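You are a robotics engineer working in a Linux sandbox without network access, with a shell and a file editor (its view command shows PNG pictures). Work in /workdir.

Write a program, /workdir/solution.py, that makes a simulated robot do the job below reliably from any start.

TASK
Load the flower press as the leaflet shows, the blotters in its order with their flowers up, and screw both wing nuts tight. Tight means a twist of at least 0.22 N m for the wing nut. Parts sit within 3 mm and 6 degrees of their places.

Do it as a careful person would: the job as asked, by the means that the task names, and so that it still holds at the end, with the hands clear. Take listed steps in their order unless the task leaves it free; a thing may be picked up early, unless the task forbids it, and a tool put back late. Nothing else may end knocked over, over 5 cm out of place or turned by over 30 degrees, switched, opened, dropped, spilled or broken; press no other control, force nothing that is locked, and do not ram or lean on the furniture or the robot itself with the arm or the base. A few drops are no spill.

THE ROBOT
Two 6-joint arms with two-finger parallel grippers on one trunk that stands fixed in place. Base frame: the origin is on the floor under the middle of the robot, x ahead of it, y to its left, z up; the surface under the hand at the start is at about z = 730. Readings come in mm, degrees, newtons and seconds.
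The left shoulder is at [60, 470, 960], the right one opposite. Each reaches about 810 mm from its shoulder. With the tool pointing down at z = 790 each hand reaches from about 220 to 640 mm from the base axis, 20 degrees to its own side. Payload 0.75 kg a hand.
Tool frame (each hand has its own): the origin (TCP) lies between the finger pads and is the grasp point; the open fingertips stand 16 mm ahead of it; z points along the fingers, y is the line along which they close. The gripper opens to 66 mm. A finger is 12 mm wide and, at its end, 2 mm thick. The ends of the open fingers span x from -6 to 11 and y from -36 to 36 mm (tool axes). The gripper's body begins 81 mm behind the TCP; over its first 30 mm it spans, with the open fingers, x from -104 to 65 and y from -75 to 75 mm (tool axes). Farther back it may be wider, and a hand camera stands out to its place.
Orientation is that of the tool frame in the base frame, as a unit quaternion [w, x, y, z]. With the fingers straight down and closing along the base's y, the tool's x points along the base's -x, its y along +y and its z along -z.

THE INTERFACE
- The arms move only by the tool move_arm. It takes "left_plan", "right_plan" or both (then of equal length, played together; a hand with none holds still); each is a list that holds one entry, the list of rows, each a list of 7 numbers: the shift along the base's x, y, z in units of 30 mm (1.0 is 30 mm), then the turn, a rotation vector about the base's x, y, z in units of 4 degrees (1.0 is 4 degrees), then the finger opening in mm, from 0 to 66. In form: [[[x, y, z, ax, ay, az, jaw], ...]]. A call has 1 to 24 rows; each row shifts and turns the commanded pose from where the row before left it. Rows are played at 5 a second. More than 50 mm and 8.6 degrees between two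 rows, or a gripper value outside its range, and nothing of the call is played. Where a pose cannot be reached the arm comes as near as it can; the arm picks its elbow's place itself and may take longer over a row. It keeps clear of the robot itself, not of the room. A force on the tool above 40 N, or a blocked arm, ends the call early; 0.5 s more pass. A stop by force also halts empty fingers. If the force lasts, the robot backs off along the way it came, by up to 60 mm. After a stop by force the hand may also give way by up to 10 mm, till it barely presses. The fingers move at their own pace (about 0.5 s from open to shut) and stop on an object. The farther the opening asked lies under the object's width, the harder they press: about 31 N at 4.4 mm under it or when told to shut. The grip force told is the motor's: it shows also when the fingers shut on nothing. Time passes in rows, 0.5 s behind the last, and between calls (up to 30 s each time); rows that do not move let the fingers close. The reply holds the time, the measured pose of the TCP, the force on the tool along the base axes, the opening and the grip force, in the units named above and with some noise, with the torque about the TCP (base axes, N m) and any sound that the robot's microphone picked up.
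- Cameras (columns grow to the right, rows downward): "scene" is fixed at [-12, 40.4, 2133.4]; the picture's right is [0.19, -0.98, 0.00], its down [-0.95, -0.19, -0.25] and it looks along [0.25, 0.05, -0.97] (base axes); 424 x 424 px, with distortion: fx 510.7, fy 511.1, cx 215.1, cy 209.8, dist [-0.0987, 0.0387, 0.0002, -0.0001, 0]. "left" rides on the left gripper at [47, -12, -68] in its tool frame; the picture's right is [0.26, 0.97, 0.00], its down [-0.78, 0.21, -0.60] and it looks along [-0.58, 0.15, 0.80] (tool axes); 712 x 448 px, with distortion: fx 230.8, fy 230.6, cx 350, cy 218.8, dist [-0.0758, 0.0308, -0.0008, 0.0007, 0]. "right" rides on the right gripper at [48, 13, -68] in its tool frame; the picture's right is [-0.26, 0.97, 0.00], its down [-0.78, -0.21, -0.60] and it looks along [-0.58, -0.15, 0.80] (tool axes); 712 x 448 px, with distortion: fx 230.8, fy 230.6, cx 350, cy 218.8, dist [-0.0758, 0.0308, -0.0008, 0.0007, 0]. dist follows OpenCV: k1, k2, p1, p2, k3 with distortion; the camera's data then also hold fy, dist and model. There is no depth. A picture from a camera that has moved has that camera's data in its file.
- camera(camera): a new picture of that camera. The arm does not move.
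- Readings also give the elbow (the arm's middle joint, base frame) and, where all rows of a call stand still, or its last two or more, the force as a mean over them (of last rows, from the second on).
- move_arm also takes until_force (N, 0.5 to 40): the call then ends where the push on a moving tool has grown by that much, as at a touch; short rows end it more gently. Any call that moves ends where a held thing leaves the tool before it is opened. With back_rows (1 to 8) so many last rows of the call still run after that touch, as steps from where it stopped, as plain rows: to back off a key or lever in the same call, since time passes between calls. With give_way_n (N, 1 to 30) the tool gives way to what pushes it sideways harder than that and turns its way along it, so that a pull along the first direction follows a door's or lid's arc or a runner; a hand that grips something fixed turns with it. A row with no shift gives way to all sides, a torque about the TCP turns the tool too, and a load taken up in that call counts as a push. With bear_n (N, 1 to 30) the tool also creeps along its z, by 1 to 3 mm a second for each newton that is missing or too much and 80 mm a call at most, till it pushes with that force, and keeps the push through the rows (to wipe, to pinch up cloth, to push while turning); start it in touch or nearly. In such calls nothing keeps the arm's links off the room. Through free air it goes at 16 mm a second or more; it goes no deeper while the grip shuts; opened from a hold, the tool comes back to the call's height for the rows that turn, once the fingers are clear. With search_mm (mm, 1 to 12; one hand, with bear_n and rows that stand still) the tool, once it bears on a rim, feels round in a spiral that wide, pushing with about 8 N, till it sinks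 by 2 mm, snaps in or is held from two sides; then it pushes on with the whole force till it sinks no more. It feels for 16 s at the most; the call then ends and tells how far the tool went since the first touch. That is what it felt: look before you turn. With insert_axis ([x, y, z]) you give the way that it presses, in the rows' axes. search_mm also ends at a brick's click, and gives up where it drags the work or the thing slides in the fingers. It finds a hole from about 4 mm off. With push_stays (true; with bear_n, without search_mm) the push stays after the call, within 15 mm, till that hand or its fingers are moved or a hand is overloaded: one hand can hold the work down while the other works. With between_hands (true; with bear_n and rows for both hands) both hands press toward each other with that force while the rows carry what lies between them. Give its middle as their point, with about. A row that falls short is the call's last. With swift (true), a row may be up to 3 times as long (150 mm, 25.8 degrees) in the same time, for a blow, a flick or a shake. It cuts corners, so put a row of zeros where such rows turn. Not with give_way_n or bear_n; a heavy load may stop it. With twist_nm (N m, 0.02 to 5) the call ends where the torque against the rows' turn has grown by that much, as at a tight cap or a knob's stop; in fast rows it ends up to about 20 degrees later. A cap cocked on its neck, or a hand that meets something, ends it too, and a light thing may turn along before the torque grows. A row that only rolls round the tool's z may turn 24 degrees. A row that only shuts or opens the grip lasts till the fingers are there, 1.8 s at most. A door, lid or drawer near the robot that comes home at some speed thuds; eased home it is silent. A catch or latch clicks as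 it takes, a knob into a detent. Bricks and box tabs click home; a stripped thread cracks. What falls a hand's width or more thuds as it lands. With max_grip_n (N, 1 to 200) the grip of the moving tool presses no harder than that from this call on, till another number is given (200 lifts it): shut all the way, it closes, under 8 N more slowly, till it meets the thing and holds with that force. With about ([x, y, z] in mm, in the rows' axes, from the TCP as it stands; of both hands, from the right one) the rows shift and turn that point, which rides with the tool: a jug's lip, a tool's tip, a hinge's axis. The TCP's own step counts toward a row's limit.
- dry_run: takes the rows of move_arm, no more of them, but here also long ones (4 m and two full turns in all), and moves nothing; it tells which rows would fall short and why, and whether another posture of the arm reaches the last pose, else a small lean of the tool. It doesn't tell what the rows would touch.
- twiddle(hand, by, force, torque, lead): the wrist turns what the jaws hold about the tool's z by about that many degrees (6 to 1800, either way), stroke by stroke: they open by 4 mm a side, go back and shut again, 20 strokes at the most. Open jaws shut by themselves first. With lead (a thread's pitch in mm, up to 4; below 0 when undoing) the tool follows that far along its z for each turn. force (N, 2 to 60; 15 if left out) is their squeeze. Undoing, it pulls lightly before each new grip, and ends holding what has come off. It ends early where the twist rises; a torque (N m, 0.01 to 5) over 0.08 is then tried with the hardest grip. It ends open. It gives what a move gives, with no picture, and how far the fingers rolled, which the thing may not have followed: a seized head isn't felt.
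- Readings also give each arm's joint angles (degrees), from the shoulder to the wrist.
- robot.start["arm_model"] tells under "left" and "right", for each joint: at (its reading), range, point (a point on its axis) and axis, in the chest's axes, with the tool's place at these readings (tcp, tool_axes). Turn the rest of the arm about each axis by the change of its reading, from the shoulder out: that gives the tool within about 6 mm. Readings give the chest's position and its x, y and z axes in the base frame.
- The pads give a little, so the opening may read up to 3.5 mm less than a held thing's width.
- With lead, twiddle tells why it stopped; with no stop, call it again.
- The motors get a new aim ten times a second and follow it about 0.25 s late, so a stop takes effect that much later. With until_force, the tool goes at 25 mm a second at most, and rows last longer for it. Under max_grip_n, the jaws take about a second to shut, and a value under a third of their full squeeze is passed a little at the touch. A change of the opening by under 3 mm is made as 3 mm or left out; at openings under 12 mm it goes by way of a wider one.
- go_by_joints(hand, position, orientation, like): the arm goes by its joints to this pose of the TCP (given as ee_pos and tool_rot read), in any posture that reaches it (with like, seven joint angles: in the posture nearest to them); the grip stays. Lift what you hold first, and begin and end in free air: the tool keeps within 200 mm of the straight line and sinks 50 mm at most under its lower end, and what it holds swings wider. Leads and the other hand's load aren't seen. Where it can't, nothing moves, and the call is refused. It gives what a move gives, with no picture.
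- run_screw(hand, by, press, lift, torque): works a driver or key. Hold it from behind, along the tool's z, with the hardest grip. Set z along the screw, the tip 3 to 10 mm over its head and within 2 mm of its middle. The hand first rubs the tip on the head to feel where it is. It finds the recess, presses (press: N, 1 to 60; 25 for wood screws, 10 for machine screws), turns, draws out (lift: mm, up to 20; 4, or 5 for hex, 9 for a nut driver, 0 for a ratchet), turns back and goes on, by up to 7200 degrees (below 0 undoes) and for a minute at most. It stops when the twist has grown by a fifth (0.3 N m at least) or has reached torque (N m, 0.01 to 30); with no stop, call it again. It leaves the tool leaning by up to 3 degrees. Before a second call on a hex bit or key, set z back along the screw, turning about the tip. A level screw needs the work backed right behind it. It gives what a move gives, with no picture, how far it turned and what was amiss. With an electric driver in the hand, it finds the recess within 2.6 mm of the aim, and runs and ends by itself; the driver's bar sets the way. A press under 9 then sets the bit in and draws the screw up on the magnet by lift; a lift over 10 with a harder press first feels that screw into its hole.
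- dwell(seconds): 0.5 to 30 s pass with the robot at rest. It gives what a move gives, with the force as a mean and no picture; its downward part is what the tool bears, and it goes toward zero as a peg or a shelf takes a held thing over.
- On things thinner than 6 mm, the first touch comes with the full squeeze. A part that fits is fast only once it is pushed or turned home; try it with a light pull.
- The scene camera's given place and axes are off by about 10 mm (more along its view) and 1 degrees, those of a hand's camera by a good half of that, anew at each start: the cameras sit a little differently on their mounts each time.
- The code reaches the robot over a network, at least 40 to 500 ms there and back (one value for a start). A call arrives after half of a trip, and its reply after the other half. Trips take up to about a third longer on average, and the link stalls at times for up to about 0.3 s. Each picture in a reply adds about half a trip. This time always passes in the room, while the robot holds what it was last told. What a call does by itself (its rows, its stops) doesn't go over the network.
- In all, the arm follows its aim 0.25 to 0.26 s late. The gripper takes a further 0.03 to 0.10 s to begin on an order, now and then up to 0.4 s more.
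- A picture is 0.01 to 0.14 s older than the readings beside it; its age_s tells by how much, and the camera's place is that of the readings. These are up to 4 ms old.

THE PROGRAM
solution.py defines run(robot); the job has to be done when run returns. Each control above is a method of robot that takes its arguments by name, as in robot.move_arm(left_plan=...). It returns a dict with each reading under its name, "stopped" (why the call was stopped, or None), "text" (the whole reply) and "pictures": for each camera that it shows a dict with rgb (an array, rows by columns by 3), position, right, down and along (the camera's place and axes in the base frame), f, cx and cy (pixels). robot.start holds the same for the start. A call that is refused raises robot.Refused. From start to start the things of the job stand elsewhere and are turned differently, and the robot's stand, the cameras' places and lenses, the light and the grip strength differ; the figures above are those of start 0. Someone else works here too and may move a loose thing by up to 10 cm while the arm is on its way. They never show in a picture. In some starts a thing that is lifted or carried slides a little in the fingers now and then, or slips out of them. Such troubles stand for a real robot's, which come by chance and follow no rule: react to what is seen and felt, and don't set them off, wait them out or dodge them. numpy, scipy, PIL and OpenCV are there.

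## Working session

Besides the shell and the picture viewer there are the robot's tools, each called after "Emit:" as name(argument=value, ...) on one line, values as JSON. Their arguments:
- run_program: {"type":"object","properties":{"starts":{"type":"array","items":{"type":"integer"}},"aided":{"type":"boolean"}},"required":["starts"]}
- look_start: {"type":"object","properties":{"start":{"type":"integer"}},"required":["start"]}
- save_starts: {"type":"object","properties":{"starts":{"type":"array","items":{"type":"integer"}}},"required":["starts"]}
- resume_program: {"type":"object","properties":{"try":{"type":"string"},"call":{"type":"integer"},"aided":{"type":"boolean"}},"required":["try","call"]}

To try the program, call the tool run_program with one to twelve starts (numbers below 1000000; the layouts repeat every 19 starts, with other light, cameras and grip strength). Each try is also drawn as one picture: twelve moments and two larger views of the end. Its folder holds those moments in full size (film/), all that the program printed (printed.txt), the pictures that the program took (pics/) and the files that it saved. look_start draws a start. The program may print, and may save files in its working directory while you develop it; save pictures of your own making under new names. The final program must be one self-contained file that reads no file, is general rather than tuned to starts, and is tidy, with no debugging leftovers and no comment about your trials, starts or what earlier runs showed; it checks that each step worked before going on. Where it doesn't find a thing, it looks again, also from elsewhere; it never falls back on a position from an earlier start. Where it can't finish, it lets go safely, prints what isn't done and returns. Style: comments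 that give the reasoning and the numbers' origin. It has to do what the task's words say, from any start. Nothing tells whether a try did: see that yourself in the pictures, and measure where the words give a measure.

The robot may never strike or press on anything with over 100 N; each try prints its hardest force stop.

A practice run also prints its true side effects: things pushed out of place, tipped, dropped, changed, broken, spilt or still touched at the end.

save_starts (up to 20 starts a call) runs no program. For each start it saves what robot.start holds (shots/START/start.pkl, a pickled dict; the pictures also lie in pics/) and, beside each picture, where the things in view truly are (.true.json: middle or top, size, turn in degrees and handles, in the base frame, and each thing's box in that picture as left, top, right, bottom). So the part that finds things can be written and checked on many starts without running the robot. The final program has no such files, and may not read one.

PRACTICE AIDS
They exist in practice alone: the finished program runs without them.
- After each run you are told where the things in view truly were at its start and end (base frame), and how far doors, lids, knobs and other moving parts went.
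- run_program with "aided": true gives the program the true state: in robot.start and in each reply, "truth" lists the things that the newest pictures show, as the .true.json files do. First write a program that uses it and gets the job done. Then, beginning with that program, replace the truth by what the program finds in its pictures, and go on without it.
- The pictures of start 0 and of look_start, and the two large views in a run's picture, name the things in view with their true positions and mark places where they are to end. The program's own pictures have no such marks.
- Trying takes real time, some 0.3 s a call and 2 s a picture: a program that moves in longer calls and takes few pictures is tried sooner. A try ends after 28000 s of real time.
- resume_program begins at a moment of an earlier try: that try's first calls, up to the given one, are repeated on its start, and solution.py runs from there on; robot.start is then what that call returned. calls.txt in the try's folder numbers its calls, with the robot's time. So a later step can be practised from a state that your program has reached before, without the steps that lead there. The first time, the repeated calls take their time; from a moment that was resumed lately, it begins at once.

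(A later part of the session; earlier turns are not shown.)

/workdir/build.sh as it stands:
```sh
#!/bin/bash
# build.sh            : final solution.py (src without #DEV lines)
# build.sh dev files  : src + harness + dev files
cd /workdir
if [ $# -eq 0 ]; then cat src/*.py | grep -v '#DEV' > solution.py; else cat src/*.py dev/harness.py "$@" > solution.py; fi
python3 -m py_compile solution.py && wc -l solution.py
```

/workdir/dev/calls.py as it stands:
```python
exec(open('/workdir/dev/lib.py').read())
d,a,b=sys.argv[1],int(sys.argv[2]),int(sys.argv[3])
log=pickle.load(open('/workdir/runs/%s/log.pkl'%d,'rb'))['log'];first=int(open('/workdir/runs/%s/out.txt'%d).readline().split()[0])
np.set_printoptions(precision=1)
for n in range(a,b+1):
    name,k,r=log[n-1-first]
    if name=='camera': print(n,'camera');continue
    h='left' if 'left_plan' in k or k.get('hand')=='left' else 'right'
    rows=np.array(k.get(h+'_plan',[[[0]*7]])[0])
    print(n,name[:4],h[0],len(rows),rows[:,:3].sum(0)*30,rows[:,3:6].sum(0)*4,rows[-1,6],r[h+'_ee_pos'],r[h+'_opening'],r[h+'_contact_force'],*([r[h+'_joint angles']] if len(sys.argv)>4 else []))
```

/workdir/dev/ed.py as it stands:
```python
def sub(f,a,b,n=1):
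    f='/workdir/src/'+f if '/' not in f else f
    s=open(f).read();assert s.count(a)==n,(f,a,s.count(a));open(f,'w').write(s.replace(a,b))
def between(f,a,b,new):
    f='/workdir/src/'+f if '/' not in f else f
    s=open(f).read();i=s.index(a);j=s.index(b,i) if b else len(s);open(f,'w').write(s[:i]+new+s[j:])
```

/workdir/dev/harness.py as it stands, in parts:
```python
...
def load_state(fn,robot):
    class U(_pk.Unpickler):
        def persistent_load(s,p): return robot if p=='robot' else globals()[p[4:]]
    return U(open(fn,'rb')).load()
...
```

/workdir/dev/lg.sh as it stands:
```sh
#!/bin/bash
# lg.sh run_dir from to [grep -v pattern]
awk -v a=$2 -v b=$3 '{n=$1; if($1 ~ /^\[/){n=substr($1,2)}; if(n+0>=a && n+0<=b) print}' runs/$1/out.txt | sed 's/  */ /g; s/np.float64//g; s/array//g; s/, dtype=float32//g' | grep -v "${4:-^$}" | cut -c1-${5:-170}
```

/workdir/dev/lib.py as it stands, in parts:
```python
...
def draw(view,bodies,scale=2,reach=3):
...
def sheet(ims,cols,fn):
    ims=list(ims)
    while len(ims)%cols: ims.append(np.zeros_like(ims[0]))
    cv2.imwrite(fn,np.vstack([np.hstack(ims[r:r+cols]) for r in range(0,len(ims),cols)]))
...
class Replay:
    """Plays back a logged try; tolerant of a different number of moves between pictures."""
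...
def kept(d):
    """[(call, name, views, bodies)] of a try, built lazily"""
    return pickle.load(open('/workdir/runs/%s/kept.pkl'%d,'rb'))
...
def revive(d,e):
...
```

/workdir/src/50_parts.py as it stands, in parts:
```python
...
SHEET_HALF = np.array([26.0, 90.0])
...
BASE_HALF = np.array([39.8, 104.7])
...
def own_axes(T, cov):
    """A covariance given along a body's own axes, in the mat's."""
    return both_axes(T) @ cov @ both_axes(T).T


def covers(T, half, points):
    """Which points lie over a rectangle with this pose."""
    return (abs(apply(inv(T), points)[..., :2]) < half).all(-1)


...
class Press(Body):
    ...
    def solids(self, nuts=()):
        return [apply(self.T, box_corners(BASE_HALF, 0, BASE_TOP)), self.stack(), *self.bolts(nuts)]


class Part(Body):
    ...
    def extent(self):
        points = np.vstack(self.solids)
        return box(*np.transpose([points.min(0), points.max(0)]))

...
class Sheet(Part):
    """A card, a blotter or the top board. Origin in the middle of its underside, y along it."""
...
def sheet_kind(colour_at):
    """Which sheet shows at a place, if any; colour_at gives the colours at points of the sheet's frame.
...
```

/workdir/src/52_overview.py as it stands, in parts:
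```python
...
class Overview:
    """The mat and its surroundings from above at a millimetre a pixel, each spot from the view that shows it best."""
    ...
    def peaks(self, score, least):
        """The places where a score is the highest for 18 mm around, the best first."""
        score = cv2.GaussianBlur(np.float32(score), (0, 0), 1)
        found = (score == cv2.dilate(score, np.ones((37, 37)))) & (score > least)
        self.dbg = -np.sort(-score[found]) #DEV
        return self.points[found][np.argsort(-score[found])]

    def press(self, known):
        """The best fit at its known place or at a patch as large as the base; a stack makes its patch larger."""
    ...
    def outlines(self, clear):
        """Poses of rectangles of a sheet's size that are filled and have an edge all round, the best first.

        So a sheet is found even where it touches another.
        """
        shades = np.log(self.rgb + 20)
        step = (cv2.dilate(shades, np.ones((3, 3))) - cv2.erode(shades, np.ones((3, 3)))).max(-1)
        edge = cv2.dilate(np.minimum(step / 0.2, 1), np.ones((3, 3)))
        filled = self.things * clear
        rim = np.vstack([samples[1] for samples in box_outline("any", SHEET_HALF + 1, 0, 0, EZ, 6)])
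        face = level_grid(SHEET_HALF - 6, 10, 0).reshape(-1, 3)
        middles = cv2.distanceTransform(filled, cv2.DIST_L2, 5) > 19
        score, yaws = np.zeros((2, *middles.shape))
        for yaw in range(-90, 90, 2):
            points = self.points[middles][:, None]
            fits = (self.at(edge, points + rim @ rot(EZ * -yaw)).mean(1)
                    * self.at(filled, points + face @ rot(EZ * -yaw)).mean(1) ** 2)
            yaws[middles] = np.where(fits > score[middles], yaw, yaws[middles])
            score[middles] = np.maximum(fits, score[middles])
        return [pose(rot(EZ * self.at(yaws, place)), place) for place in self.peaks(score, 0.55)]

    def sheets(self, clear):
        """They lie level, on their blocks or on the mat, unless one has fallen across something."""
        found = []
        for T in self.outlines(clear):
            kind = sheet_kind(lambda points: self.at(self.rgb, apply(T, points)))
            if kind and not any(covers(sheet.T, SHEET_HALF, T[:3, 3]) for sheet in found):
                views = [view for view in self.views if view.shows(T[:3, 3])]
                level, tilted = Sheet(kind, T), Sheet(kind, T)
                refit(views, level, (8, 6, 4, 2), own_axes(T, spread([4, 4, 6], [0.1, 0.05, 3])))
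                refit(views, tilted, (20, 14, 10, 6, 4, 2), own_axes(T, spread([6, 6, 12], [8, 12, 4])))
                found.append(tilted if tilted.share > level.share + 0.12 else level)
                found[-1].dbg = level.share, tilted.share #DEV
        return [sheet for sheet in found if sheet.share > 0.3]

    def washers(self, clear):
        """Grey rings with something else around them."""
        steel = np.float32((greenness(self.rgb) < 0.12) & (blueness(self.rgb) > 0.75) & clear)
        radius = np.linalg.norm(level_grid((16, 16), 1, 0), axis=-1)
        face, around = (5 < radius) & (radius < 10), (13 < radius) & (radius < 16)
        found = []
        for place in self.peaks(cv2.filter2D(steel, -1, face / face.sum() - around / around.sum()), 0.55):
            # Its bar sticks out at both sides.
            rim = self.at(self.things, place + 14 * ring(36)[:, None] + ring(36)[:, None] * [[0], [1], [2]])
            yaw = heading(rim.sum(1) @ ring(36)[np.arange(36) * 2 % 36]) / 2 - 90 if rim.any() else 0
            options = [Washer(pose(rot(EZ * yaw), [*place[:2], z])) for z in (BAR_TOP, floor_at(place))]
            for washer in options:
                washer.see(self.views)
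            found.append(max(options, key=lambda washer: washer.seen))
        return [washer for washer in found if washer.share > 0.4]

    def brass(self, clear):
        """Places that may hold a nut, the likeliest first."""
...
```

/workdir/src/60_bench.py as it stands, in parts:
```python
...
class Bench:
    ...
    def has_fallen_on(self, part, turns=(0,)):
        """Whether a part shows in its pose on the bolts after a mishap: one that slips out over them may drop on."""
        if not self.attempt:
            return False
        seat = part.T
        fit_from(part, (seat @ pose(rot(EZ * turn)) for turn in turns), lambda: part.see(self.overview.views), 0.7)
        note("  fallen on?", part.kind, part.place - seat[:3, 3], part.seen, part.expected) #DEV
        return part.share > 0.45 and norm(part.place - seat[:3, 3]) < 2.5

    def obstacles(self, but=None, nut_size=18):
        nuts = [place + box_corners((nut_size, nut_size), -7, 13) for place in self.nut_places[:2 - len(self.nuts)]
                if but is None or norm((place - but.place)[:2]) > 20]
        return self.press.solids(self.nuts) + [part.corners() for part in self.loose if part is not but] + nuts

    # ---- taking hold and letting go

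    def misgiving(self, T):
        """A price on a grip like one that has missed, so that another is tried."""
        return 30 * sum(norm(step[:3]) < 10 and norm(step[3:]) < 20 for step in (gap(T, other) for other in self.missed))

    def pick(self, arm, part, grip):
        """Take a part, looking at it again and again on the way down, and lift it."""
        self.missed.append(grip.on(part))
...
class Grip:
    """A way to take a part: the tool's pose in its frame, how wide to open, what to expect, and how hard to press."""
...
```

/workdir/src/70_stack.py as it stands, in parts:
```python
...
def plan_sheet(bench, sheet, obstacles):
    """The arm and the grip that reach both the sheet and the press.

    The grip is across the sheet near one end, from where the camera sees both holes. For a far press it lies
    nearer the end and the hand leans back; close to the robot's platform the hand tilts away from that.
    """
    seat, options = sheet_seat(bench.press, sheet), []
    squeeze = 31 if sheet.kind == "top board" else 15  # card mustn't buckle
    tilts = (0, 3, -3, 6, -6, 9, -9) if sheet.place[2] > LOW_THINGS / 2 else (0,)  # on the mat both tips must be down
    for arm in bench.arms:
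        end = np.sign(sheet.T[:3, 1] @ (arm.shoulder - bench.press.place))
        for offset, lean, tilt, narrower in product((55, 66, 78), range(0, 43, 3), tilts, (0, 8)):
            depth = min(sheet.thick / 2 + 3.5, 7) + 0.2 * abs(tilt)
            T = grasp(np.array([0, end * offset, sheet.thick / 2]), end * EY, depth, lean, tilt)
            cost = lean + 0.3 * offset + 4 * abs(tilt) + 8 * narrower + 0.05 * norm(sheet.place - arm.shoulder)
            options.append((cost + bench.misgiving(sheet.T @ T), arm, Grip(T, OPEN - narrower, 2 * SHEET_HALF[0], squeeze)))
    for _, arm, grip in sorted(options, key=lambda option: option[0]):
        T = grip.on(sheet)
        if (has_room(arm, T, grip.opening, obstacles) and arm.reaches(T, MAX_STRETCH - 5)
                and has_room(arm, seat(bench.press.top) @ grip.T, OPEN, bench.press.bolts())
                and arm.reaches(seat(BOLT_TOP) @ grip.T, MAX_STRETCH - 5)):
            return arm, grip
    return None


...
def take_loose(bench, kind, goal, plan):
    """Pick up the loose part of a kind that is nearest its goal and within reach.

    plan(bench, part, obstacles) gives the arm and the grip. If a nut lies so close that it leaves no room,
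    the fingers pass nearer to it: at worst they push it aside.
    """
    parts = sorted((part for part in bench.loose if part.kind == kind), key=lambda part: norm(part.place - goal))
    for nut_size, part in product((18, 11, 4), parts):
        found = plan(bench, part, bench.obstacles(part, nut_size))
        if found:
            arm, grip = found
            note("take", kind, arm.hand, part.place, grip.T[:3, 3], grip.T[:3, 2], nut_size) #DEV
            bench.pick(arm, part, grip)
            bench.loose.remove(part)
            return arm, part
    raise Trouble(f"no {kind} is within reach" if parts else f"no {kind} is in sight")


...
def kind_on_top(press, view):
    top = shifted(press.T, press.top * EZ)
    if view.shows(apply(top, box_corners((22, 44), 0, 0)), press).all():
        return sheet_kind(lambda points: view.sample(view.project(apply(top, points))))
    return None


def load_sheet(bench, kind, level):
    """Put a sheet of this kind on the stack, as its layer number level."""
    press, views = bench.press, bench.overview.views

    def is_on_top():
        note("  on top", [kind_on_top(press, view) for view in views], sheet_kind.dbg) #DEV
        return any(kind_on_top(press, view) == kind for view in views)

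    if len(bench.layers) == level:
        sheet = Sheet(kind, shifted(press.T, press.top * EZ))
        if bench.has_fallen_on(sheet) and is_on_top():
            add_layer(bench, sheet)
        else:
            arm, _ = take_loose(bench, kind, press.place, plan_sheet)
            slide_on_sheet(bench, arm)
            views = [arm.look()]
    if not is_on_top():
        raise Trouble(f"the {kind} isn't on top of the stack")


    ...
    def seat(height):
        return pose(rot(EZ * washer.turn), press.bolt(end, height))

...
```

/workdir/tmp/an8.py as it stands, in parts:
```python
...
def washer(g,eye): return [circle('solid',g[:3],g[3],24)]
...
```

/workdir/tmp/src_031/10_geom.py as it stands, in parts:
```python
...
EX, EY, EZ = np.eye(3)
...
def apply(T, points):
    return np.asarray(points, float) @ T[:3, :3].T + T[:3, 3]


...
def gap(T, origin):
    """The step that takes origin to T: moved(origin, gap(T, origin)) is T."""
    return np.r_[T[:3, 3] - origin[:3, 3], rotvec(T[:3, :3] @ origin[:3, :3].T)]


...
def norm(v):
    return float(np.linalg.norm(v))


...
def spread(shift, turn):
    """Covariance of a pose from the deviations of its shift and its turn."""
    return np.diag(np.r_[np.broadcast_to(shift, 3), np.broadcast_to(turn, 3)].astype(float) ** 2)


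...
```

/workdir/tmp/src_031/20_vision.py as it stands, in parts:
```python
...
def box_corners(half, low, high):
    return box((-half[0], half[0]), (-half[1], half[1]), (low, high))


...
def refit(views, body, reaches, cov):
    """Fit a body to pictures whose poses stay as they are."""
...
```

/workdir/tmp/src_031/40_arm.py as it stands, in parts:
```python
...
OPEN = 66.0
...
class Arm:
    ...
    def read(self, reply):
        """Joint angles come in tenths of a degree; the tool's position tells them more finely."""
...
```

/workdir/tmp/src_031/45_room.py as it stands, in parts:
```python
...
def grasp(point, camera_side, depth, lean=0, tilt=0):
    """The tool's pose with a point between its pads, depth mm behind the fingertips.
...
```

```bash
cd /workdir && python3 - <<'E'
exec(open('dev/ed.py').read())
sub('52_overview.py','self.peaks(score, 0.55)]','self.peaks(score, 0.68)]')
between('52_overview.py','                level, tilted = Sheet','        return [sheet for sheet in found','''                sheet, tilted = Sheet(kind, T), Sheet(kind, T)
                refit(views, sheet, (8, 6, 4, 2), own_axes(T, spread([4, 4, 6], [0.1, 0.05, 3])))
                if sheet.share < 0.7:
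                    refit(views, tilted, (20, 14, 10, 6, 4, 2), own_axes(T, spread([6, 6, 12], [8, 12, 4])))
                found.append(tilted if tilted.share > sheet.share + 0.12 else sheet)
                found[-1].dbg = sheet.share, tilted.share #DEV
''')
sub('52_overview.py','if washer.share > 0.4]','if washer.share > 0.52]')
sub('52_overview.py','around / around.sum()), 0.55)','around / around.sum()), 0.6)')
between('60_bench.py','    def obstacles(self','    # ---- taking hold','''    def obstacles(self, but=None, leeway=0):
        """The press, and the loose things but one, these taken smaller all round by a leeway."""
        nuts = [place + box_corners((18 - 2 * leeway,) * 2, -7, 13) for place in self.nut_places[:2 - len(self.nuts)]
                if but is None or norm((place - but.place)[:2]) > 20]
        parts = [apply(part.T, part.extent() - leeway * np.sign(part.extent()) * [1, 1, 0])
                 for part in self.loose if part is not but]
        return self.press.solids(self.nuts) + parts + nuts

''')
sub('60_bench.py','norm(part.place - seat[:3, 3]) < 2.5','norm(part.place - seat[:3, 3]) < 3.5')
sub('70_stack.py','''If a nut lies so close that it leaves no room,
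    the fingers pass nearer to it: at worst they push it aside.''','''If loose things lie so close that they leave no room,
    the fingers pass nearer to them: at worst they push them aside.''')
sub('70_stack.py','for nut_size, part in product((18, 11, 4), parts):','for leeway, part in product((0, 3.5, 7), parts):')
sub('70_stack.py','bench.obstacles(part, nut_size)','bench.obstacles(part, leeway)')
sub('70_stack.py','grip.T[:3, 2], nut_size)','grip.T[:3, 2], leeway)')
between('70_stack.py','    for arm in bench.arms:\n        end = np.sign','    for _, arm, grip in sorted(options','''    for arm, offset, lean, tilt, narrower in product(bench.arms, (55, 66, 78, 20, -20, -55), range(0, 43, 3), tilts, (0, 8)):
        end = np.sign(sheet.T[:3, 1] @ (arm.shoulder - bench.press.place))
        depth = min(sheet.thick / 2 + 3.5, 7) + 0.2 * abs(tilt)
        T = grasp(np.array([0, end * offset, sheet.thick / 2]), end * EY, depth, lean, tilt)
        cost = lean + 4 * abs(tilt) + 8 * narrower + 0.3 * max(offset, 5 * (70 - offset) if offset < 55 else 0)
        cost += 0.05 * norm(sheet.place - arm.shoulder) + bench.misgiving(sheet.T @ T)
        options.append((cost, arm, Grip(T, OPEN - narrower, 2 * SHEET_HALF[0], squeeze)))
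''')
sub('70_stack.py','''    for arm, offset, lean, tilt, narrower in product(bench.arms, (55, 66, 78, 20, -20, -55), range(0, 43, 3), tilts, (0, 8)):''',
'''    offsets = {55: 0, 66: 3, 78: 7, 20: 60, -20: 110, -55: 160}  # from its middle, with their prices
    for arm, offset, lean, tilt, narrower in product(bench.arms, offsets, range(0, 43, 3), tilts, (0, 8)):''')
sub('70_stack.py','0.3 * max(offset, 5 * (70 - offset) if offset < 55 else 0)','offsets[offset]')
sub('70_stack.py','''    nearer the end and the hand leans back; close to the robot's platform the hand tilts away from that.
''','''    nearer the end and the hand leans back; close to the robot's platform the hand tilts away from that.
    Where something crowds the sheet, the fingers open less or take it farther along.
''')
between('70_stack.py','    def is_on_top():','    if len(bench.layers) == level','''    def is_on_top():
        shown = [kind_on_top(press, view) for view in views]
        note("  on top", shown, sheet_kind.dbg) #DEV
        return shown.count(kind) > sum(other not in (kind, None) for other in shown)

''')
E
cat > tmp/t.py <<'E'
exec(open('/workdir/dev/lib.py').read())
def note(*a): pass
for d,n,st,kind in (('034_start112',186,'s04','pink blotter'),('032_start55',181,'s04','pink blotter'),('032_start69',271,'s05','card'),('032_start69',428,'s07','card'),('034_start110',439,'s10','washer')):
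    b=load_state('runs/%s/%s.pkl'%(d,st),Replay('runs/'+d));b.missed=[];b.attempt=1
    e=[e for e in kept(d) if e[1]=='survey' and e[0]==n][0];vs,bs=revive(d,e);o=Overview(vs);b.press.T=bs[0].T
    clear=~covers(b.press.T,BASE_HALF+3,o.points);S=o.sheets(clear)
    for s in S: clear&=~covers(s.T,SHEET_HALF+4,o.points)
    b.loose=S+o.washers(clear);b.nut_places=o.brass(clear)
    part=min((p for p in b.loose if p.kind==kind),key=lambda p:norm(p.place-b.press.place))
    for lw in (0,3.5,7):
        t0=time.time();f=(plan_sheet if kind!='washer' else partial(plan_washer,end=-1))(b,part,b.obstacles(part,lw))
        print(d,n,part.place,lw,f and (f[0].hand,f[1].T[:3,3],f[1].T[:3,2],f[1].opening),'%.1fs'%(time.time()-t0))
        if f: break
E
python3 tmp/t.py | sed 's/array//g'
```

```text
034_start112 186 [ 114.11 -284.83   10.49] 0 ('right', ([  0.  , -57.74,  11.61]), ([ 0.  ,  0.54, -0.84]), 66.0) 1.3s
032_start55 181 [  89.08 -168.74   15.31] 0 None 2.3s
032_start55 181 [  89.08 -168.74   15.31] 3.5 None 2.2s
032_start55 181 [  89.08 -168.74   15.31] 7 None 2.6s
032_start69 271 [-62.56  -1.81   0.1 ] 0 ('left', ([ 0. , 51.9, 11.5]), ([ 0.,  0., -1.]), 58.0) 0.1s
032_start69 428 [-41.73  -5.47   1.1 ] 0 None 0.2s
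032_start69 428 [-41.73  -5.47   1.1 ] 3.5 None 0.2s
032_start69 428 [-41.73  -5.47   1.1 ] 7 None 0.2s
034_start110 439 [-41.07  65.67   0.45] 0 None 1.1s
034_start110 439 [-41.07  65.67   0.45] 3.5 None 1.1s
034_start110 439 [-41.07  65.67   0.45] 7 ('left', ([ 1.89, -1.71, 12.64]), ([-0.29,  0.38, -0.88]), 36) 0.6s
```

```bash
cd /workdir && python3 dev/mock.py 0 18 2>&1 | tail -3 | cut -c1-200; cp -r src tmp/src_035; ./build.sh dev/main.py
```

```text
0 L0 left 2 [32, 35] sim 997s calls 425 pics 197 cpu 34s {} ['move nut stand right 21 9.5 lean 44', 'move nut stand left 12 9.5 lean 38']
18 L18 left 2 [33, 35] sim 1057s calls 445 pics 205 cpu 44s {'floor': (-2.0, 252, '  held [ 0.  0. -0. -0. -0.  0')} ['move nut lay left 1 9.5 lean 16', 'move nut stand left 26 9.5 lean 47', 'move nut
2452 solution.py
```

Emit:
run_program(starts=[116,120,124,127,128,132])

```text
start 116: the program ran to its end; ended at 568 s after 234 calls; force stops 0; side effects: none; picture: runs/035_start116/film.png
truly, at the start (base frame, mm): corrugated card middle [305.0, 310.0, 751.0], turned -90.0 degrees; white blotter middle [389.0, -250.0, 751.0], turned -90.0 degrees; corrugated card middle [471.0, 310.0, 751.0], turned -90.0 degrees; pink blotter middle [555.0, -250.0, 751.0], turned -90.0 degrees; corrugated card middle [306.0, -250.0, 751.0], turned -90.0 degrees; blue blotter middle [388.0, 310.0, 751.0], turned -90.0 degrees; corrugated card middle [554.0, 310.0, 751.0], turned -90.0 degrees; press top board middle [472.0, -250.0, 755.0], turned -90.0 degrees; washer middle [325.0, 145.0, 748.0], turned -90.0 degrees; washer middle [325.0, -85.0, 748.0], turned -90.0 degrees; wing nut middle [567.0, 19.0, 746.0], turned 57.0 degrees; wing nut middle [578.0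, -62.0, 746.0], turned -165.0 degrees; press base middle [450.0, 30.0, 774.0], turned -90.0 degrees; green craft board middle [430.0, 30.0, 739.0], turned -90.0 degrees
truly, at the end (base frame, mm): corrugated card middle [305.0, 310.0, 751.0], turned -90.0 degrees; white blotter middle [389.0, -250.0, 751.0], turned -90.0 degrees; corrugated card middle [458.0, 309.0, 752.0], turned -107.0 degrees; pink blotter middle [555.0, -250.0, 751.0], turned -90.0 degrees; corrugated card middle [306.0, -250.0, 751.0], turned -90.0 degrees; blue blotter middle [388.0, 310.0, 751.0], turned -90.0 degrees; corrugated card middle [554.0, 310.0, 751.0], turned -90.0 degrees; press top board middle [472.0, -250.0, 755.0], turned -90.0 degrees; washer middle [325.0, 145.0, 748.0], turned -90.0 degrees; washer middle [325.0, -85.0, 748.0], turned -90.0 degrees; wing nut middle [566.0, 17.0, 746.0], turned 57.0 degrees; wing nut middle [580.0, -61.0, 746.0], turned -165.0 degrees; teal painting shirt middle [522.0, -729.0, 762.0], its own corners (two of the hem, then the upper outer ends) [[601.0, -724.0, 731.0], [529.0, -733.0, 731.0], [473.0, -631.0, 731.0], [577.0, -806.0, 731.0]], the middle of its top edge [438.0, -707.0, 735.0], 20% lying open
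43 TROUBLE the fingers missed the card / 81 TROUBLE the fingers missed the card / 120 TROUBLE the fingers missed the card / 157 TROUBLE the fingers missed the card / 194 TROUBLE the fingers missed the card / 231 TROUBLE the fingers missed the card / Stopped because the fingers missed the card. Not done: laying layer 1, / 234 END t=568 cpu=173

start 120: the program ran to its end; ended at 1666 s after 1084 calls; force stops 0; side effects: none; picture: runs/035_start120/film.png
truly, at the start (base frame, mm): corrugated card middle [305.0, 310.0, 751.0], turned -90.0 degrees; white blotter middle [389.0, -250.0, 751.0], turned -90.0 degrees; corrugated card middle [471.0, 310.0, 751.0], turned -90.0 degrees; pink blotter middle [555.0, -250.0, 751.0], turned -90.0 degrees; corrugated card middle [306.0, -250.0, 751.0], turned -90.0 degrees; blue blotter middle [388.0, 310.0, 751.0], turned -90.0 degrees; corrugated card middle [554.0, 310.0, 751.0], turned -90.0 degrees; press top board middle [472.0, -250.0, 755.0], turned -90.0 degrees; washer middle [325.0, 145.0, 748.0], turned -90.0 degrees; washer middle [325.0, -85.0, 748.0], turned -90.0 degrees; wing nut middle [251.0, 331.0, 737.0], turned 103.0 degrees; wing nut middle [358.0, 10.0, 746.0], turned 137.0 degrees; press base middle [450.0, 30.0, 774.0], turned -90.0 degrees; green craft board middle [430.0, 30.0, 739.0], turned -90.0 degrees
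truly, at the end (base frame, mm): corrugated card middle [452.0, 30.0, 781.0], turned -89.0 degrees; white blotter middle [452.0, 31.0, 763.0], turned -89.0 degrees; corrugated card middle [452.0, 32.0, 759.0], turned -89.0 degrees; pink blotter middle [452.0, 32.0, 770.0], turned -89.0 degrees; corrugated card middle [452.0, 32.0, 774.0], turned -89.0 degrees; blue blotter middle [452.0, 31.0, 778.0], turned -89.0 degrees; corrugated card middle [452.0, 33.0, 766.0], turned -89.0 degrees; press top board middle [452.0, 31.0, 789.0], turned -89.0 degrees; washer middle [451.0, 107.0, 797.0], turned -46.0 degrees; washer middle [452.0, -44.0, 797.0], turned -167.0 degrees; wing nut middle [451.0, 107.0, 808.0], turned 137.0 degrees; wing nut middle [452.0, -45.0, 808.0], turned -126.0 degrees; teal painting shirt middle [522.0, -729.0, 762.0], its own corners (two of the hem, then the upper outer ends) [[601.0, -724.0, 731.0], [529.0, -733.0, 731.0], [473.0, -631.0, 731.0], [577.0, -806.0, 731.0]], the middle of its top edge [438.0, -707.0, 735.0], 20% lying open
44 TROUBLE the left arm was stopped: stopped in row 9 (left hand): the / 745 TROUBLE the wing nut isn't on its bolt / 781 TROUBLE the wing nut isn't on its bolt / 817 TROUBLE the wing nut isn't on its bolt / 1084 END t=1666 cpu=144

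start 124: the program ran to its end; ended at 1144 s after 733 calls; force stops 0; side effects: none; picture: runs/035_start124/film.png
truly, at the start (base frame, mm): corrugated card middle [256.0, 310.0, 751.0], turned -90.0 degrees; white blotter middle [339.0, -250.0, 751.0], turned -90.0 degrees; corrugated card middle [422.0, 310.0, 751.0], turned -90.0 degrees; pink blotter middle [505.0, -250.0, 751.0], turned -90.0 degrees; corrugated card middle [256.0, -250.0, 751.0], turned -90.0 degrees; blue blotter middle [339.0, 310.0, 751.0], turned -90.0 degrees; corrugated card middle [505.0, 310.0, 751.0], turned -90.0 degrees; press top board middle [422.0, -250.0, 755.0], turned -90.0 degrees; washer middle [275.0, 145.0, 748.0], turned -90.0 degrees; washer middle [275.0, -85.0, 748.0], turned -90.0 degrees; wing nut middle [213.0, 96.0, 746.0], turned 148.0 degrees; wing nut middle [200.0, 159.0, 740.0], turned 60.0 degrees; press base middle [400.0, 30.0, 774.0], turned -90.0 degrees; green craft board middle [380.0, 30.0, 739.0], turned -90.0 degrees; flower press leaflet middle [702.0, -80.0, 863.0], turned -86.0 degrees
truly, at the end (base frame, mm): corrugated card middle [398.0, 28.0, 781.0], turned -90.0 degrees; white blotter middle [398.0, 27.0, 763.0], turned -90.0 degrees; corrugated card middle [398.0, 29.0, 759.0], turned -90.0 degrees; pink blotter middle [398.0, 28.0, 770.0], turned -90.0 degrees; corrugated card middle [398.0, 28.0, 773.0], turned -90.0 degrees; blue blotter middle [398.0, 27.0, 777.0], turned -90.0 degrees; corrugated card middle [398.0, 29.0, 766.0], turned -90.0 degrees; press top board middle [399.0, 27.0, 789.0], turned -90.0 degrees; washer middle [399.0, 105.0, 796.0], turned -42.0 degrees; washer middle [399.0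, -48.0, 796.0], turned -125.0 degrees; wing nut middle [186.0, 89.0, 740.0], turned -115.0 degrees; wing nut middle [189.0, 139.0, 740.0], turned 93.0 degrees; teal painting shirt middle [472.0, -729.0, 762.0], its own corners (two of the hem, then the upper outer ends) [[551.0, -725.0, 731.0], [479.0, -733.0, 731.0], [423.0, -631.0, 731.0], [527.0, -806.0, 731.0]], the middle of its top edge [388.0, -707.0, 735.0], 20% lying open
459 TROUBLE the left arm was stopped: stopped in row 8 (left hand): th / 514 TROUBLE the fingers missed the wing nut / 579 TROUBLE the fingers missed the wing nut / 629 TROUBLE no wing nut is in sight / 679 TROUBLE no wing nut is in sight / 730 TROUBLE no wing nut is in sight / Stopped because no wing nut is in sight. Not done: setting on wing nut / 733 END t=1144 cpu=148

start 127: the program ran to its end; ended at 1606 s after 1000 calls; force stops 0; side effects: none; picture: runs/035_start127/film.png
truly, at the start (base frame, mm): corrugated card middle [305.0, 310.0, 751.0], turned -90.0 degrees; white blotter middle [389.0, -250.0, 751.0], turned -90.0 degrees; corrugated card middle [471.0, 310.0, 751.0], turned -90.0 degrees; pink blotter middle [555.0, -250.0, 751.0], turned -90.0 degrees; corrugated card middle [306.0, -250.0, 751.0], turned -90.0 degrees; blue blotter middle [388.0, 310.0, 751.0], turned -90.0 degrees; corrugated card middle [554.0, 310.0, 751.0], turned -90.0 degrees; press top board middle [472.0, -250.0, 755.0], turned -90.0 degrees; washer middle [325.0, 145.0, 748.0], turned -90.0 degrees; washer middle [325.0, -85.0, 748.0], turned -90.0 degrees; wing nut middle [554.0, 105.0, 746.0], turned 88.0 degrees; wing nut middle [255.0, 113.0, 740.0], turned 90.0 degrees; press base middle [450.0, 30.0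, 774.0], turned -90.0 degrees; green craft board middle [430.0, 30.0, 739.0], turned -90.0 degrees; flower press leaflet middle [756.0, -74.0, 863.0], turned -97.0 degrees
truly, at the end (base frame, mm): corrugated card middle [452.0, 31.0, 774.0], turned -90.0 degrees; white blotter middle [452.0, 31.0, 763.0], turned -90.0 degrees; corrugated card middle [451.0, 31.0, 759.0], turned -90.0 degrees; pink blotter middle [452.0, 29.0, 770.0], turned -90.0 degrees; corrugated card middle [451.0, 30.0, 781.0], turned -90.0 degrees; blue blotter middle [452.0, 32.0, 778.0], turned -90.0 degrees; corrugated card middle [452.0, 29.0, 766.0], turned -90.0 degrees; press top board middle [451.0, 30.0, 789.0], turned -90.0 degrees; washer middle [450.0, 107.0, 797.0], turned -33.0 degrees; washer middle [450.0, -45.0, 797.0], turned -133.0 degrees; wing nut middle [450.0, 106.0, 808.0], turned 158.0 degrees; wing nut middle [451.0, -46.0, 808.0], turned -109.0 degrees; teal painting shirt middle [522.0, -729.0, 762.0], its own corners (two of the hem, then the upper outer ends) [[601.0, -724.0, 731.0], [529.0, -733.0, 731.0], [473.0, -631.0, 731.0], [577.0, -806.0, 731.0]], the middle of its top edge [438.0, -707.0, 735.0], 20% lying open
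568 TROUBLE the wing nut isn't where it was / 1000 END t=1606 cpu=129

start 128: the program ran to its end; ended at 1413 s after 858 calls; force stops 0; side effects: none; picture: runs/035_start128/film.png
truly, at the start (base frame, mm): corrugated card middle [305.0, 310.0, 751.0], turned -90.0 degrees; white blotter middle [389.0, -250.0, 751.0], turned -90.0 degrees; corrugated card middle [471.0, 310.0, 751.0], turned -90.0 degrees; pink blotter middle [555.0, -250.0, 751.0], turned -90.0 degrees; corrugated card middle [306.0, -250.0, 751.0], turned -90.0 degrees; blue blotter middle [388.0, 310.0, 751.0], turned -90.0 degrees; corrugated card middle [554.0, 310.0, 751.0], turned -90.0 degrees; press top board middle [472.0, -250.0, 755.0], turned -90.0 degrees; washer middle [325.0, 145.0, 748.0], turned -90.0 degrees; washer middle [325.0, -85.0, 748.0], turned -90.0 degrees; wing nut middle [556.0, 163.0, 746.0], turned 132.0 degrees; wing nut middle [251.0, 212.0, 737.0], turned 94.0 degrees; press base middle [450.0, 30.0, 774.0], turned -90.0 degrees; green craft board middle [430.0, 30.0, 739.0], turned -90.0 degrees
truly, at the end (base frame, mm): corrugated card middle [449.0, 30.0, 774.0], turned -90.0 degrees; white blotter middle [450.0, 29.0, 763.0], turned -89.0 degrees; corrugated card middle [449.0, 28.0, 759.0], turned -89.0 degrees; pink blotter middle [450.0, 30.0, 770.0], turned -90.0 degrees; corrugated card middle [449.0, 30.0, 781.0], turned -89.0 degrees; blue blotter middle [449.0, 30.0, 778.0], turned -89.0 degrees; corrugated card middle [449.0, 30.0, 766.0], turned -90.0 degrees; press top board middle [450.0, 29.0, 789.0], turned -89.0 degrees; washer middle [448.0, 106.0, 797.0], turned -40.0 degrees; washer middle [450.0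, -47.0, 797.0], turned -130.0 degrees; wing nut middle [449.0, 106.0, 808.0], turned 157.0 degrees; wing nut middle [451.0, -46.0, 808.0], turned 73.0 degrees; teal painting shirt middle [522.0, -729.0, 762.0], its own corners (two of the hem, then the upper outer ends) [[601.0, -724.0, 731.0], [529.0, -733.0, 731.0], [473.0, -631.0, 731.0], [577.0, -806.0, 731.0]], the middle of its top edge [438.0, -707.0, 735.0], 20% lying open
434 TROUBLE the left arm was stopped: stopped in row 4 (left hand): th / 858 END t=1413 cpu=112

start 132: the program ran to its end; ended at 1665 s after 932 calls; force stops 0; side effects: none; picture: runs/035_start132/film.png
truly, at the start (base frame, mm): corrugated card middle [256.0, 410.0, 751.0], turned -90.0 degrees; white blotter middle [339.0, -150.0, 751.0], turned -90.0 degrees; corrugated card middle [422.0, 410.0, 751.0], turned -90.0 degrees; pink blotter middle [505.0, -150.0, 751.0], turned -90.0 degrees; corrugated card middle [256.0, -150.0, 751.0], turned -90.0 degrees; blue blotter middle [339.0, 410.0, 751.0], turned -90.0 degrees; corrugated card middle [505.0, 410.0, 751.0], turned -90.0 degrees; press top board middle [422.0, -150.0, 755.0], turned -90.0 degrees; washer middle [275.0, 245.0, 748.0], turned -90.0 degrees; washer middle [275.0, 15.0, 748.0], turned -90.0 degrees; wing nut middle [204.0, 192.0, 738.0], turned 64.0 degrees; wing nut middle [511.0, 252.0, 746.0], turned 130.0 degrees; press base middle [400.0, 130.0, 774.0], turned -90.0 degrees; green craft board middle [380.0, 130.0, 739.0], turned -90.0 degrees; flower press leaflet middle [716.0, 73.0, 863.0], turned -102.0 degrees
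truly, at the end (base frame, mm): corrugated card middle [399.0, 128.0, 774.0], turned -90.0 degrees; white blotter middle [399.0, 128.0, 763.0], turned -90.0 degrees; corrugated card middle [399.0, 130.0, 759.0], turned -90.0 degrees; pink blotter middle [399.0, 128.0, 770.0], turned -90.0 degrees; corrugated card middle [400.0, 129.0, 781.0], turned -90.0 degrees; blue blotter middle [399.0, 129.0, 778.0], turned -90.0 degrees; corrugated card middle [399.0, 129.0, 766.0], turned -90.0 degrees; press top board middle [399.0, 128.0, 789.0], turned -90.0 degrees; washer middle [400.0, 205.0, 797.0], turned -31.0 degrees; washer middle [400.0, 53.0, 797.0], turned -42.0 degrees; wing nut middle [400.0, 53.0, 808.0], turned 157.0 degrees; wing nut middle [400.0, 205.0, 808.0], turned 165.0 degrees
520 TROUBLE the wing nut isn't where it was / 932 END t=1665 cpu=130
```

```bash
cd /workdir && dev/lg.sh 035_start116 32 122 'brass|stock|fallen|=====' 120; python3 dev/calls.py 035_start116 38 43; python3 - <<'E'
exec(open('dev/lib.py').read())
ims=[];d='035_start116'
for e in [e for e in kept(d) if e[1]=='part'][:6]:
    vs,bs=revive(d,e)
    ims.append(cv2.resize(draw(vs[0],bs,2,2)[0:800,330:1090],None,fx=.6,fy=.6,interpolation=cv2.INTER_AREA))
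sheet(ims,3,'tmp/a.png')
E
```

```text
32 brass [8.48 6.71 3.43 3.26 3.17]
32 stock [20.01 0.23] [('pi', 125, -280, 11), ('ca', 125, 280, 12), ('ca', 42, 280, 10), ('ca', -125, -280, 10), ('wh', 
34 leaflet left ['white blotter', 'pink blotter', 'blue blotter'] (0.36809152364730835, ([-0.02, 0.16, -0.02]), ([-0.06,
34 ===== 1 load_sheet ('card', 0) t=87
34 take card left [ 41.53 280.1 10.46] [ 0. 51.9 11.5] [ 0. 0. -1.] 0
37 part [ 41.6 279.97 10.27] [-0. -0.] 112 112 True
39 part [ 41.59 279.79 9.73] [-0. -0.] 112 112 True
41 part [ 41.6 279.76 9.64] [ 0. -0.] 112 112 True
41 at grip [ 0.64 0.19 -1.04 0.05 0.17 0.18]
42 opening 0.0
43 TROUBLE the fingers missed the card
70 brass [7.52 7.48 2.5 1.32 1.11]
70 stock [19.97 0.16] [('pi', 125, -280, 11), ('ca', 125, 280, 13), ('wh', -41, -280, 10), ('ca', -125, 280, 10), ('ca',
70 fallen on? card [ 6.56 -0.5 3.67] 75 539
70 take card left [ 41.61 280.17 10.42] [ 0. 62.9 11.5] [ 0. 0. -1.] 0
74 part [ 41.6 279.77 10.2 ] [0. 0.] 112 112 True
76 part [ 41.6 279.42 9.73] [ 0. -0.] 112 112 True
79 part [ 41.58 279.17 9.69] [-0. -0.] 109 112 True
79 at grip [-0.05 0.08 0.62 -0.02 -0.1 -0.13]
80 opening 0.0
81 TROUBLE the fingers missed the card
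108 brass [7.54 6.83 2.59 2.18 2.16]
108 stock [19.96 0.19] [('pi', 125, -280, 10), ('ca', -125, -280, 10), ('ca', 124, 280, 12), ('wh', -42, -280, 10), ('ca
108 fallen on? card [-9.21 -1.64 3.77] 168 577
108 take card left [ 41.57 280. 10.71] [ 0. 74.9 11.5] [ 0. 0. -1.] 0
112 part [ 41.61 279.61 10.21] [-0. 0.] 112 112 True
114 part [ 41.6 278.99 9.67] [0. 0.] 112 112 True
118 part [ 41.57 279.7 9.78] [-0. -0.] 112 112 True
118 at grip [-0.68 -0.1 0.07 0.34 -0.07 0.08]
119 opening 0.0
120 TROUBLE the fingers missed the card
38 move l 6 [  3.3   0.8 -77.7] [ 0.2 -0.3 -0.2] 66.0 [473.9, 364.2, 795.0] 66.0 [0.9, -0.2, 2.2]
39 camera
40 move l 4 [ -1.   -2.1 -21.9] [-0.3  0.2 -0.1] 66.0 [473.7, 364.2, 772.0] 66.0 [1.3, 0.9, 2.2]
41 camera
42 move l 3 [5.3 0.  6.6] [-0.1 -0.9  0.3] 0.0 [473.6, 364.0, 771.9] 0.0 [2.1, -1.2, -0.1]
43 move l 3 [-0.3 -0.4 -0.3] [-0.   0.  -0.1] 66.0 [473.9, 364.1, 772.0] 66.0 [-0.9, -0.6, 0.4]
```

View /workdir/tmp/a.png

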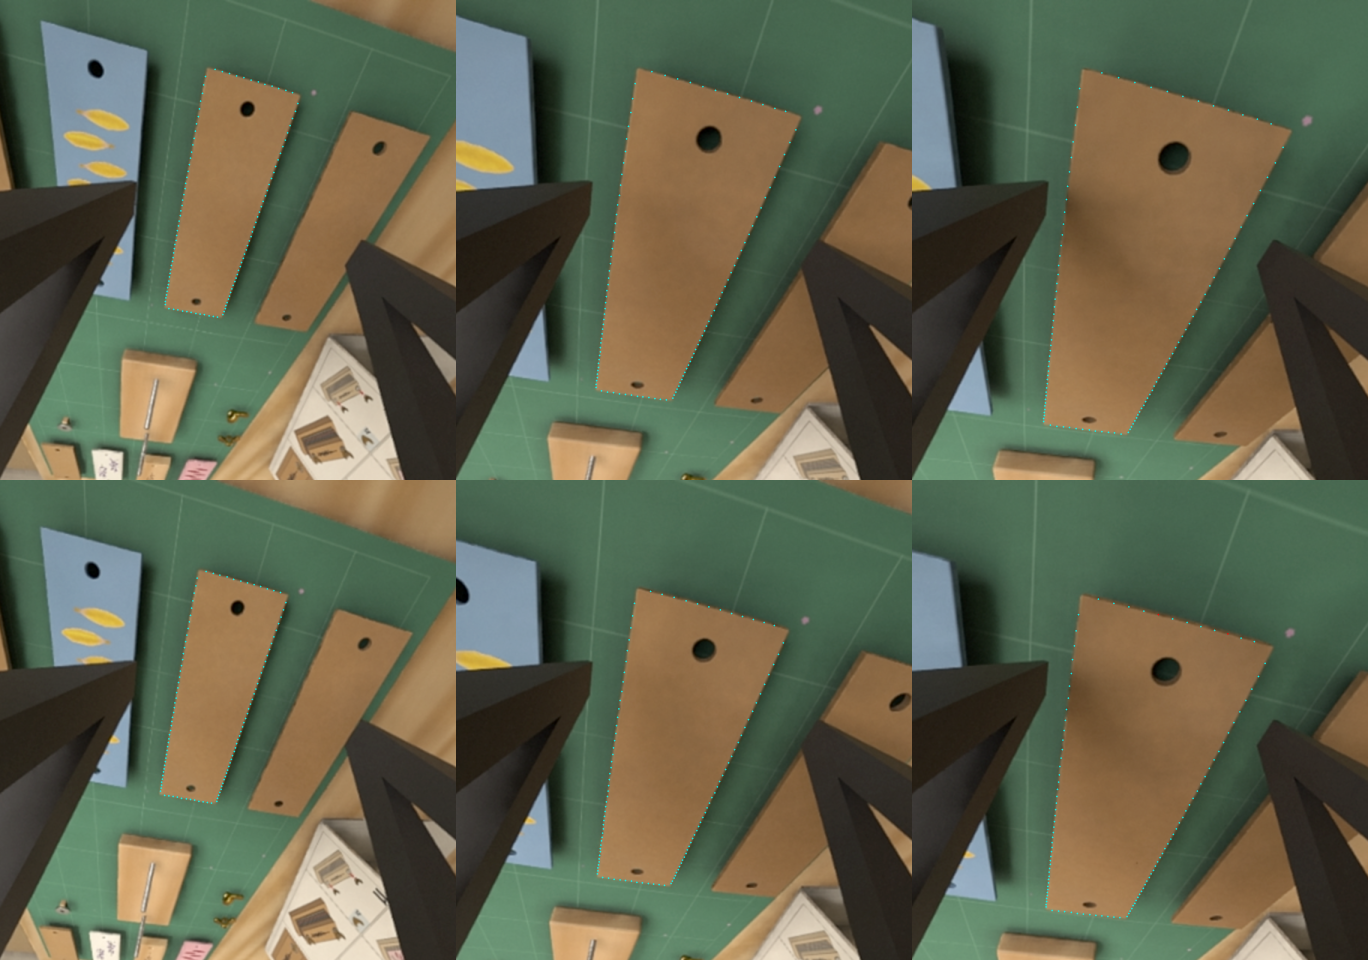

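```bash
cd /workdir && cat src/35_calib.py; cat > tmp/t.py <<'E'
exec(open('/workdir/dev/lib.py').read())
for d in sorted(os.listdir('runs')):
    if d[:3]<'028' or not os.path.exists('runs/%s/s01.pkl'%d): continue
    b=load_state('runs/%s/s01.pkl'%d,None)
    print(d[4:].ljust(9),*[gap(a.calibration.mount,a.nominal_mount).round(1) for a in b.arms])
E
python3 tmp/t.py
```

```text
# ---------------------------------------------------------------- where a hand truly is

# The fingers as their camera sees them, in the tool's frame (measured in its pictures): the end is
# a 9.7 mm edge, and from there the finger widens and thickens towards the gripper's body.
TIP_Z = 15.0
TIP_X = (-1.7, 7.9)
TIP_THICK = 1.95


def finger_outline(side, opening, length):
    """A finger's silhouette as four corners: back along the inner face, the end's two, back along the outside."""
    inner = np.array([TIP_X[0], side * opening / 2, TIP_Z])
    outer = np.array([TIP_X[1], side * (opening / 2 + TIP_THICK), TIP_Z])
    return np.array([inner + length * np.array([-0.352, side * 0.099, -1]), inner, outer,
                     outer + length * np.array([0.205, side * 0.446, -1])])


class Fingers(Body):
    """The two fingers; their frame is the tool's."""

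    def __init__(self, opening, cov):
        super().__init__(np.eye(4), cov)
        self.opening = opening

    def edges(self, eye):
        edges = []
        for side in (-1, 1):
            near, far = finger_outline(side, self.opening, 3), finger_outline(side, self.opening, 32)
            end = far[1] + np.outer([0.25, 0.75], EX) * (TIP_X[1] - TIP_X[0])
            edges += [segment("finger", near[0], far[0], -side * EY, 1.5),
                      segment("finger", near[3], far[3], [0.5, side * 0.5, 0.3], 1.5),
                      segment("finger", end[0], end[1], -side * EY, 0.8)]
        return edges


MOUNT_DOUBT = spread(6, 0.6)  # how differently a hand camera sits on its mount
UNMODELLED = spread(0.35, 0.1)  # what a calibration leaves over: bending, and the readings' rounding


def measure_mount(pictures, opening, nominal):
    """The camera's pose in the tool's frame, and its covariance, from where the fingers show."""
    views = [View(picture) for picture in pictures]
    for view in views:
        view.T, view.cov = nominal, FIXED
    to_tool, to_camera = lever(-nominal[:3, 3]), lever(nominal[:3, 3])
    fingers = Fingers(opening, to_tool @ MOUNT_DOUBT @ to_tool.T)
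    cov = len(views) * np.linalg.inv(fit(views, [fingers], (30, 20, 14, 10, 6, 4, 3))[-6:, -6:])
    cov = cov + spread(0.3, 0.3)  # the outline above is no more exact than that
    return inv(fingers.T) @ nominal, to_camera @ cov @ to_camera.T


class Calibration:
    """The true pose of a hand as  base @ forward(readings + offsets),  and of its camera as  tool @ mount.

    The 18 unknowns are fitted to all pictures that locked on the mat; the mount also to the fingers.
    """

    def __init__(self, chain, base, mount, mount_cov):
        self.chain = chain
        self.offsets, self.base, self.mount = np.zeros(6), base, mount
        self.first = base, mount
        self.prior_weight = np.zeros((18, 18))
        self.prior_weight[:6, :6] = np.diag(1 / np.array([2, 2, 2, 4, 3, 3]) ** 2)  # "2 to 6 degrees" in all
        # The fixed camera is off by 10 mm and a degree, which makes some 25 mm on the table.
        self.prior_weight[6:12, 6:12] = np.linalg.inv(spread([30, 30, 6], [0.5, 0.5, 2]))
        self.prior_weight[12:, 12:] = np.linalg.inv(mount_cov)
        self.cov = np.linalg.inv(self.prior_weight)
        self.sightings = []

    def camera(self, q):
        """The camera's pose at these readings, and its step for a step of each unknown."""
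        tool, jacobian = self.chain.forward(q + self.offsets)
        tool = self.base @ tool
        T = tool @ self.mount
        return T, np.hstack([lever(T[:3, 3] - tool[:3, 3]) @ both_axes(self.base) @ jacobian,
                             lever(T[:3, 3] - self.base[:3, 3]), both_axes(tool)])

    def add(self, sightings):
        """Take in what pictures gave, (readings, camera pose, information), and fit again."""
        for q, T, information in sightings:
            self.sightings.append((q, T, information @ np.linalg.inv(np.eye(6) + UNMODELLED @ information)))
        for _ in range(4 if len(self.sightings) < 6 else 1):
            H = self.prior_weight.copy()
            slope = H @ np.r_[self.offsets, gap(self.base, self.first[0]), gap(self.mount, self.first[1])]
            for readings, seen, weight in self.sightings[:10] + self.sightings[10:][-70:]:
                predicted, jacobian = self.camera(readings)
                error = gap(predicted, seen)
                if len(self.sightings) >= 6:  # enough of them to outvote a bad one
                    weight = weight / (1 + error @ weight @ error / 20)
                H += jacobian.T @ weight @ jacobian
                slope += jacobian.T @ weight @ error
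            step = -np.linalg.solve(H, slope)
            self.offsets = self.offsets + step[:6]
            self.base, self.mount = moved(self.base, step[6:12]), moved(self.mount, step[12:])
        self.cov = np.linalg.inv(H)


start38   [-3.9  2.9  0.4  0.2 -0.4  0.3] [ 2.9  3.2 -6.   0.3 -0.1 -0.2]
start40   [-7.2  4.8  2.  -0.2 -0.3 -0.3] [ 5.   4.9 -9.2 -0.   0.1  0.3]
start44   [-2.8  1.3  4.   0.7  0.2 -0.4] [-0.9  0.7 -6.3 -0.2  0.  -0.3]
start49   [ 2.4  5.7 -3.7  0.1 -0.3 -0.2] [-4.3  2.2 -0.2  0.4 -0.1  0.2]
start43   [-7.6 -2.1 -3.   0.   0.2 -0.2] [-9.5 -0.3  2.4 -0.2 -0.2  0.3]
start48   [ 0.7  5.7 -2.5  0.1 -0.3 -1.1] [ 1.1  3.1  3.9  0.2 -0.1  0.1]
start51   [ 2.2 -0.9  5.4  0.1  0.1 -0.1] [-2.2 -1.6  2.  -0.2 -0.2  0.4]
start53   [-6.7  0.9  4.9 -0.3 -0.3  0. ] [ 4.8 -1.1 -3.2  0.6  0.6 -0. ]
start45   [-4.  -1.8 -5.8 -0.2 -0.6 -0.4] [-2.1 -4.8  6.7 -0.4 -0.4  0.4]
start46   [-4.5  3.  -2.1  0.2  0.  -0.1] [ 3.2  6.2 -5.8  0.2  0.3 -0.1]
start50   [-4.   2.  -4.  -0.1 -0.4  0.2] [-3.1 -2.5  5.7  0.6 -0.6  0.3]
start59   [ 3.3  0.5  0.  -0.3 -0.7  0.2] [ 4.3  3.9 -4.4  0.5 -0.1 -0.4]
start68   [ 1.3  3.  -3.8  0.3 -0.7  0.1] [-6.2 -2.4  3.5  0.5  0.6  0.8]
start72   [ 3.3  7.3 -4.9  0.1  0.4  0.2] [-1.4  3.6 -9.  -0.3  0.4 -0.5]
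start55   [ 0.3  3.2  5.  -0.2 -0.4 -0.8] [ 1.3  3.9 -5.7 -0.7 -0.2  0.5]
start56   [ 5.1 -0.5 -1.4 -0.3 -0.4  0.1] [-1.7 -1.1 -0.8  0.4  0.4  0. ]
start69   [ 8.4 -0.1 -3.2  0.3 -0.4 -0.1] [-4.   1.6 -2.3 -0.6  0.7 -0.2]
start87   [ 1.7  4.8  1.2  0.1 -0.2  0.5] [ 8.8  1.7 -7.3  0.4 -0.8 -0.2]
start100  [ 4.2  5.1 -0.4 -0.4 -0.4 -0.5] [ 2.8 -2.2 -5.4 -0.2 -0.6  0.8]
start102  [  0.1  -1.5 -10.1   0.2  -0.4   0.1] [-0.7 -9.4  2.6 -0.3 -0.2  0.3]
start103  [ 1.2  3.8 -9.2 -0.3 -0.4 -0. ] [  9.5  -3.  -18.4  -0.3  -1.    0.2]
start106  [-3.5 -2.8 -4.8 -0.2 -0.6  0.3] [ 4.8  1.9 -7.4 -0.5 -0.  -0.1]
start88   [-4.4  1.   3.1  0.2 -0.1 -0.2] [ 0.1  0.5 -3.1 -0.7 -0.1  0.1]
start97   [  2.   -2.8 -10.7   0.1  -0.1  -0. ] [ 0.4  1.  -2.  -1.  -0.2  0.1]
start104  [ 12.7   3.2 -14.8   0.    0.3  -0.4] [ 2.7 -1.6 -1.7 -0.1  0.5  0.5]
start110  [ 6.2 -0.1  4.   0.3  0.6 -0.4] [-1.  -1.2  4.3  0.4 -0.2 -0.2]
start112  [-2.   5.   6.1  0.4 -0.7  0.3] [-6.2  1.4  3.4  0.1 -0.2 -0.1]
start113  [ 0.1 -0.2  2.5 -0.4  0.3  0.2] [ 0.1 -1.6 -7.  -0.2  0.3  0.3]
start116  [-6.4 -3.   1.8  0.3  0.3  0.9] [-0.5 -1.3 -2.2  0.3  0.1  0.5]
start120  [-0.5  3.3 -0.7 -0.2 -0.2  0.2] [-2.7  5.1  3.7 -0.   0.   0.4]
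start124  [ 2.9  2.3  3.4  0.2 -0.1 -0.2] [ 0.2  1.6 -6.   0.1  0.1  0.3]
start127  [-0.4  0.7 -2.6  0.2  0.1  0.6] [ 3.   2.5 -8.1  0.2 -0.9  0.8]
start128  [-10.5   2.8   3.3   0.2  -0.3   0.2] [ 8.1  2.7 -9.9  0.2 -0.1  0.3]
start132  [ 0.1  6.5 -1.7  0.3 -0.6  0.2] [-3.1 -0.5 -1.5 -0.2 -0.6  0.7]
```

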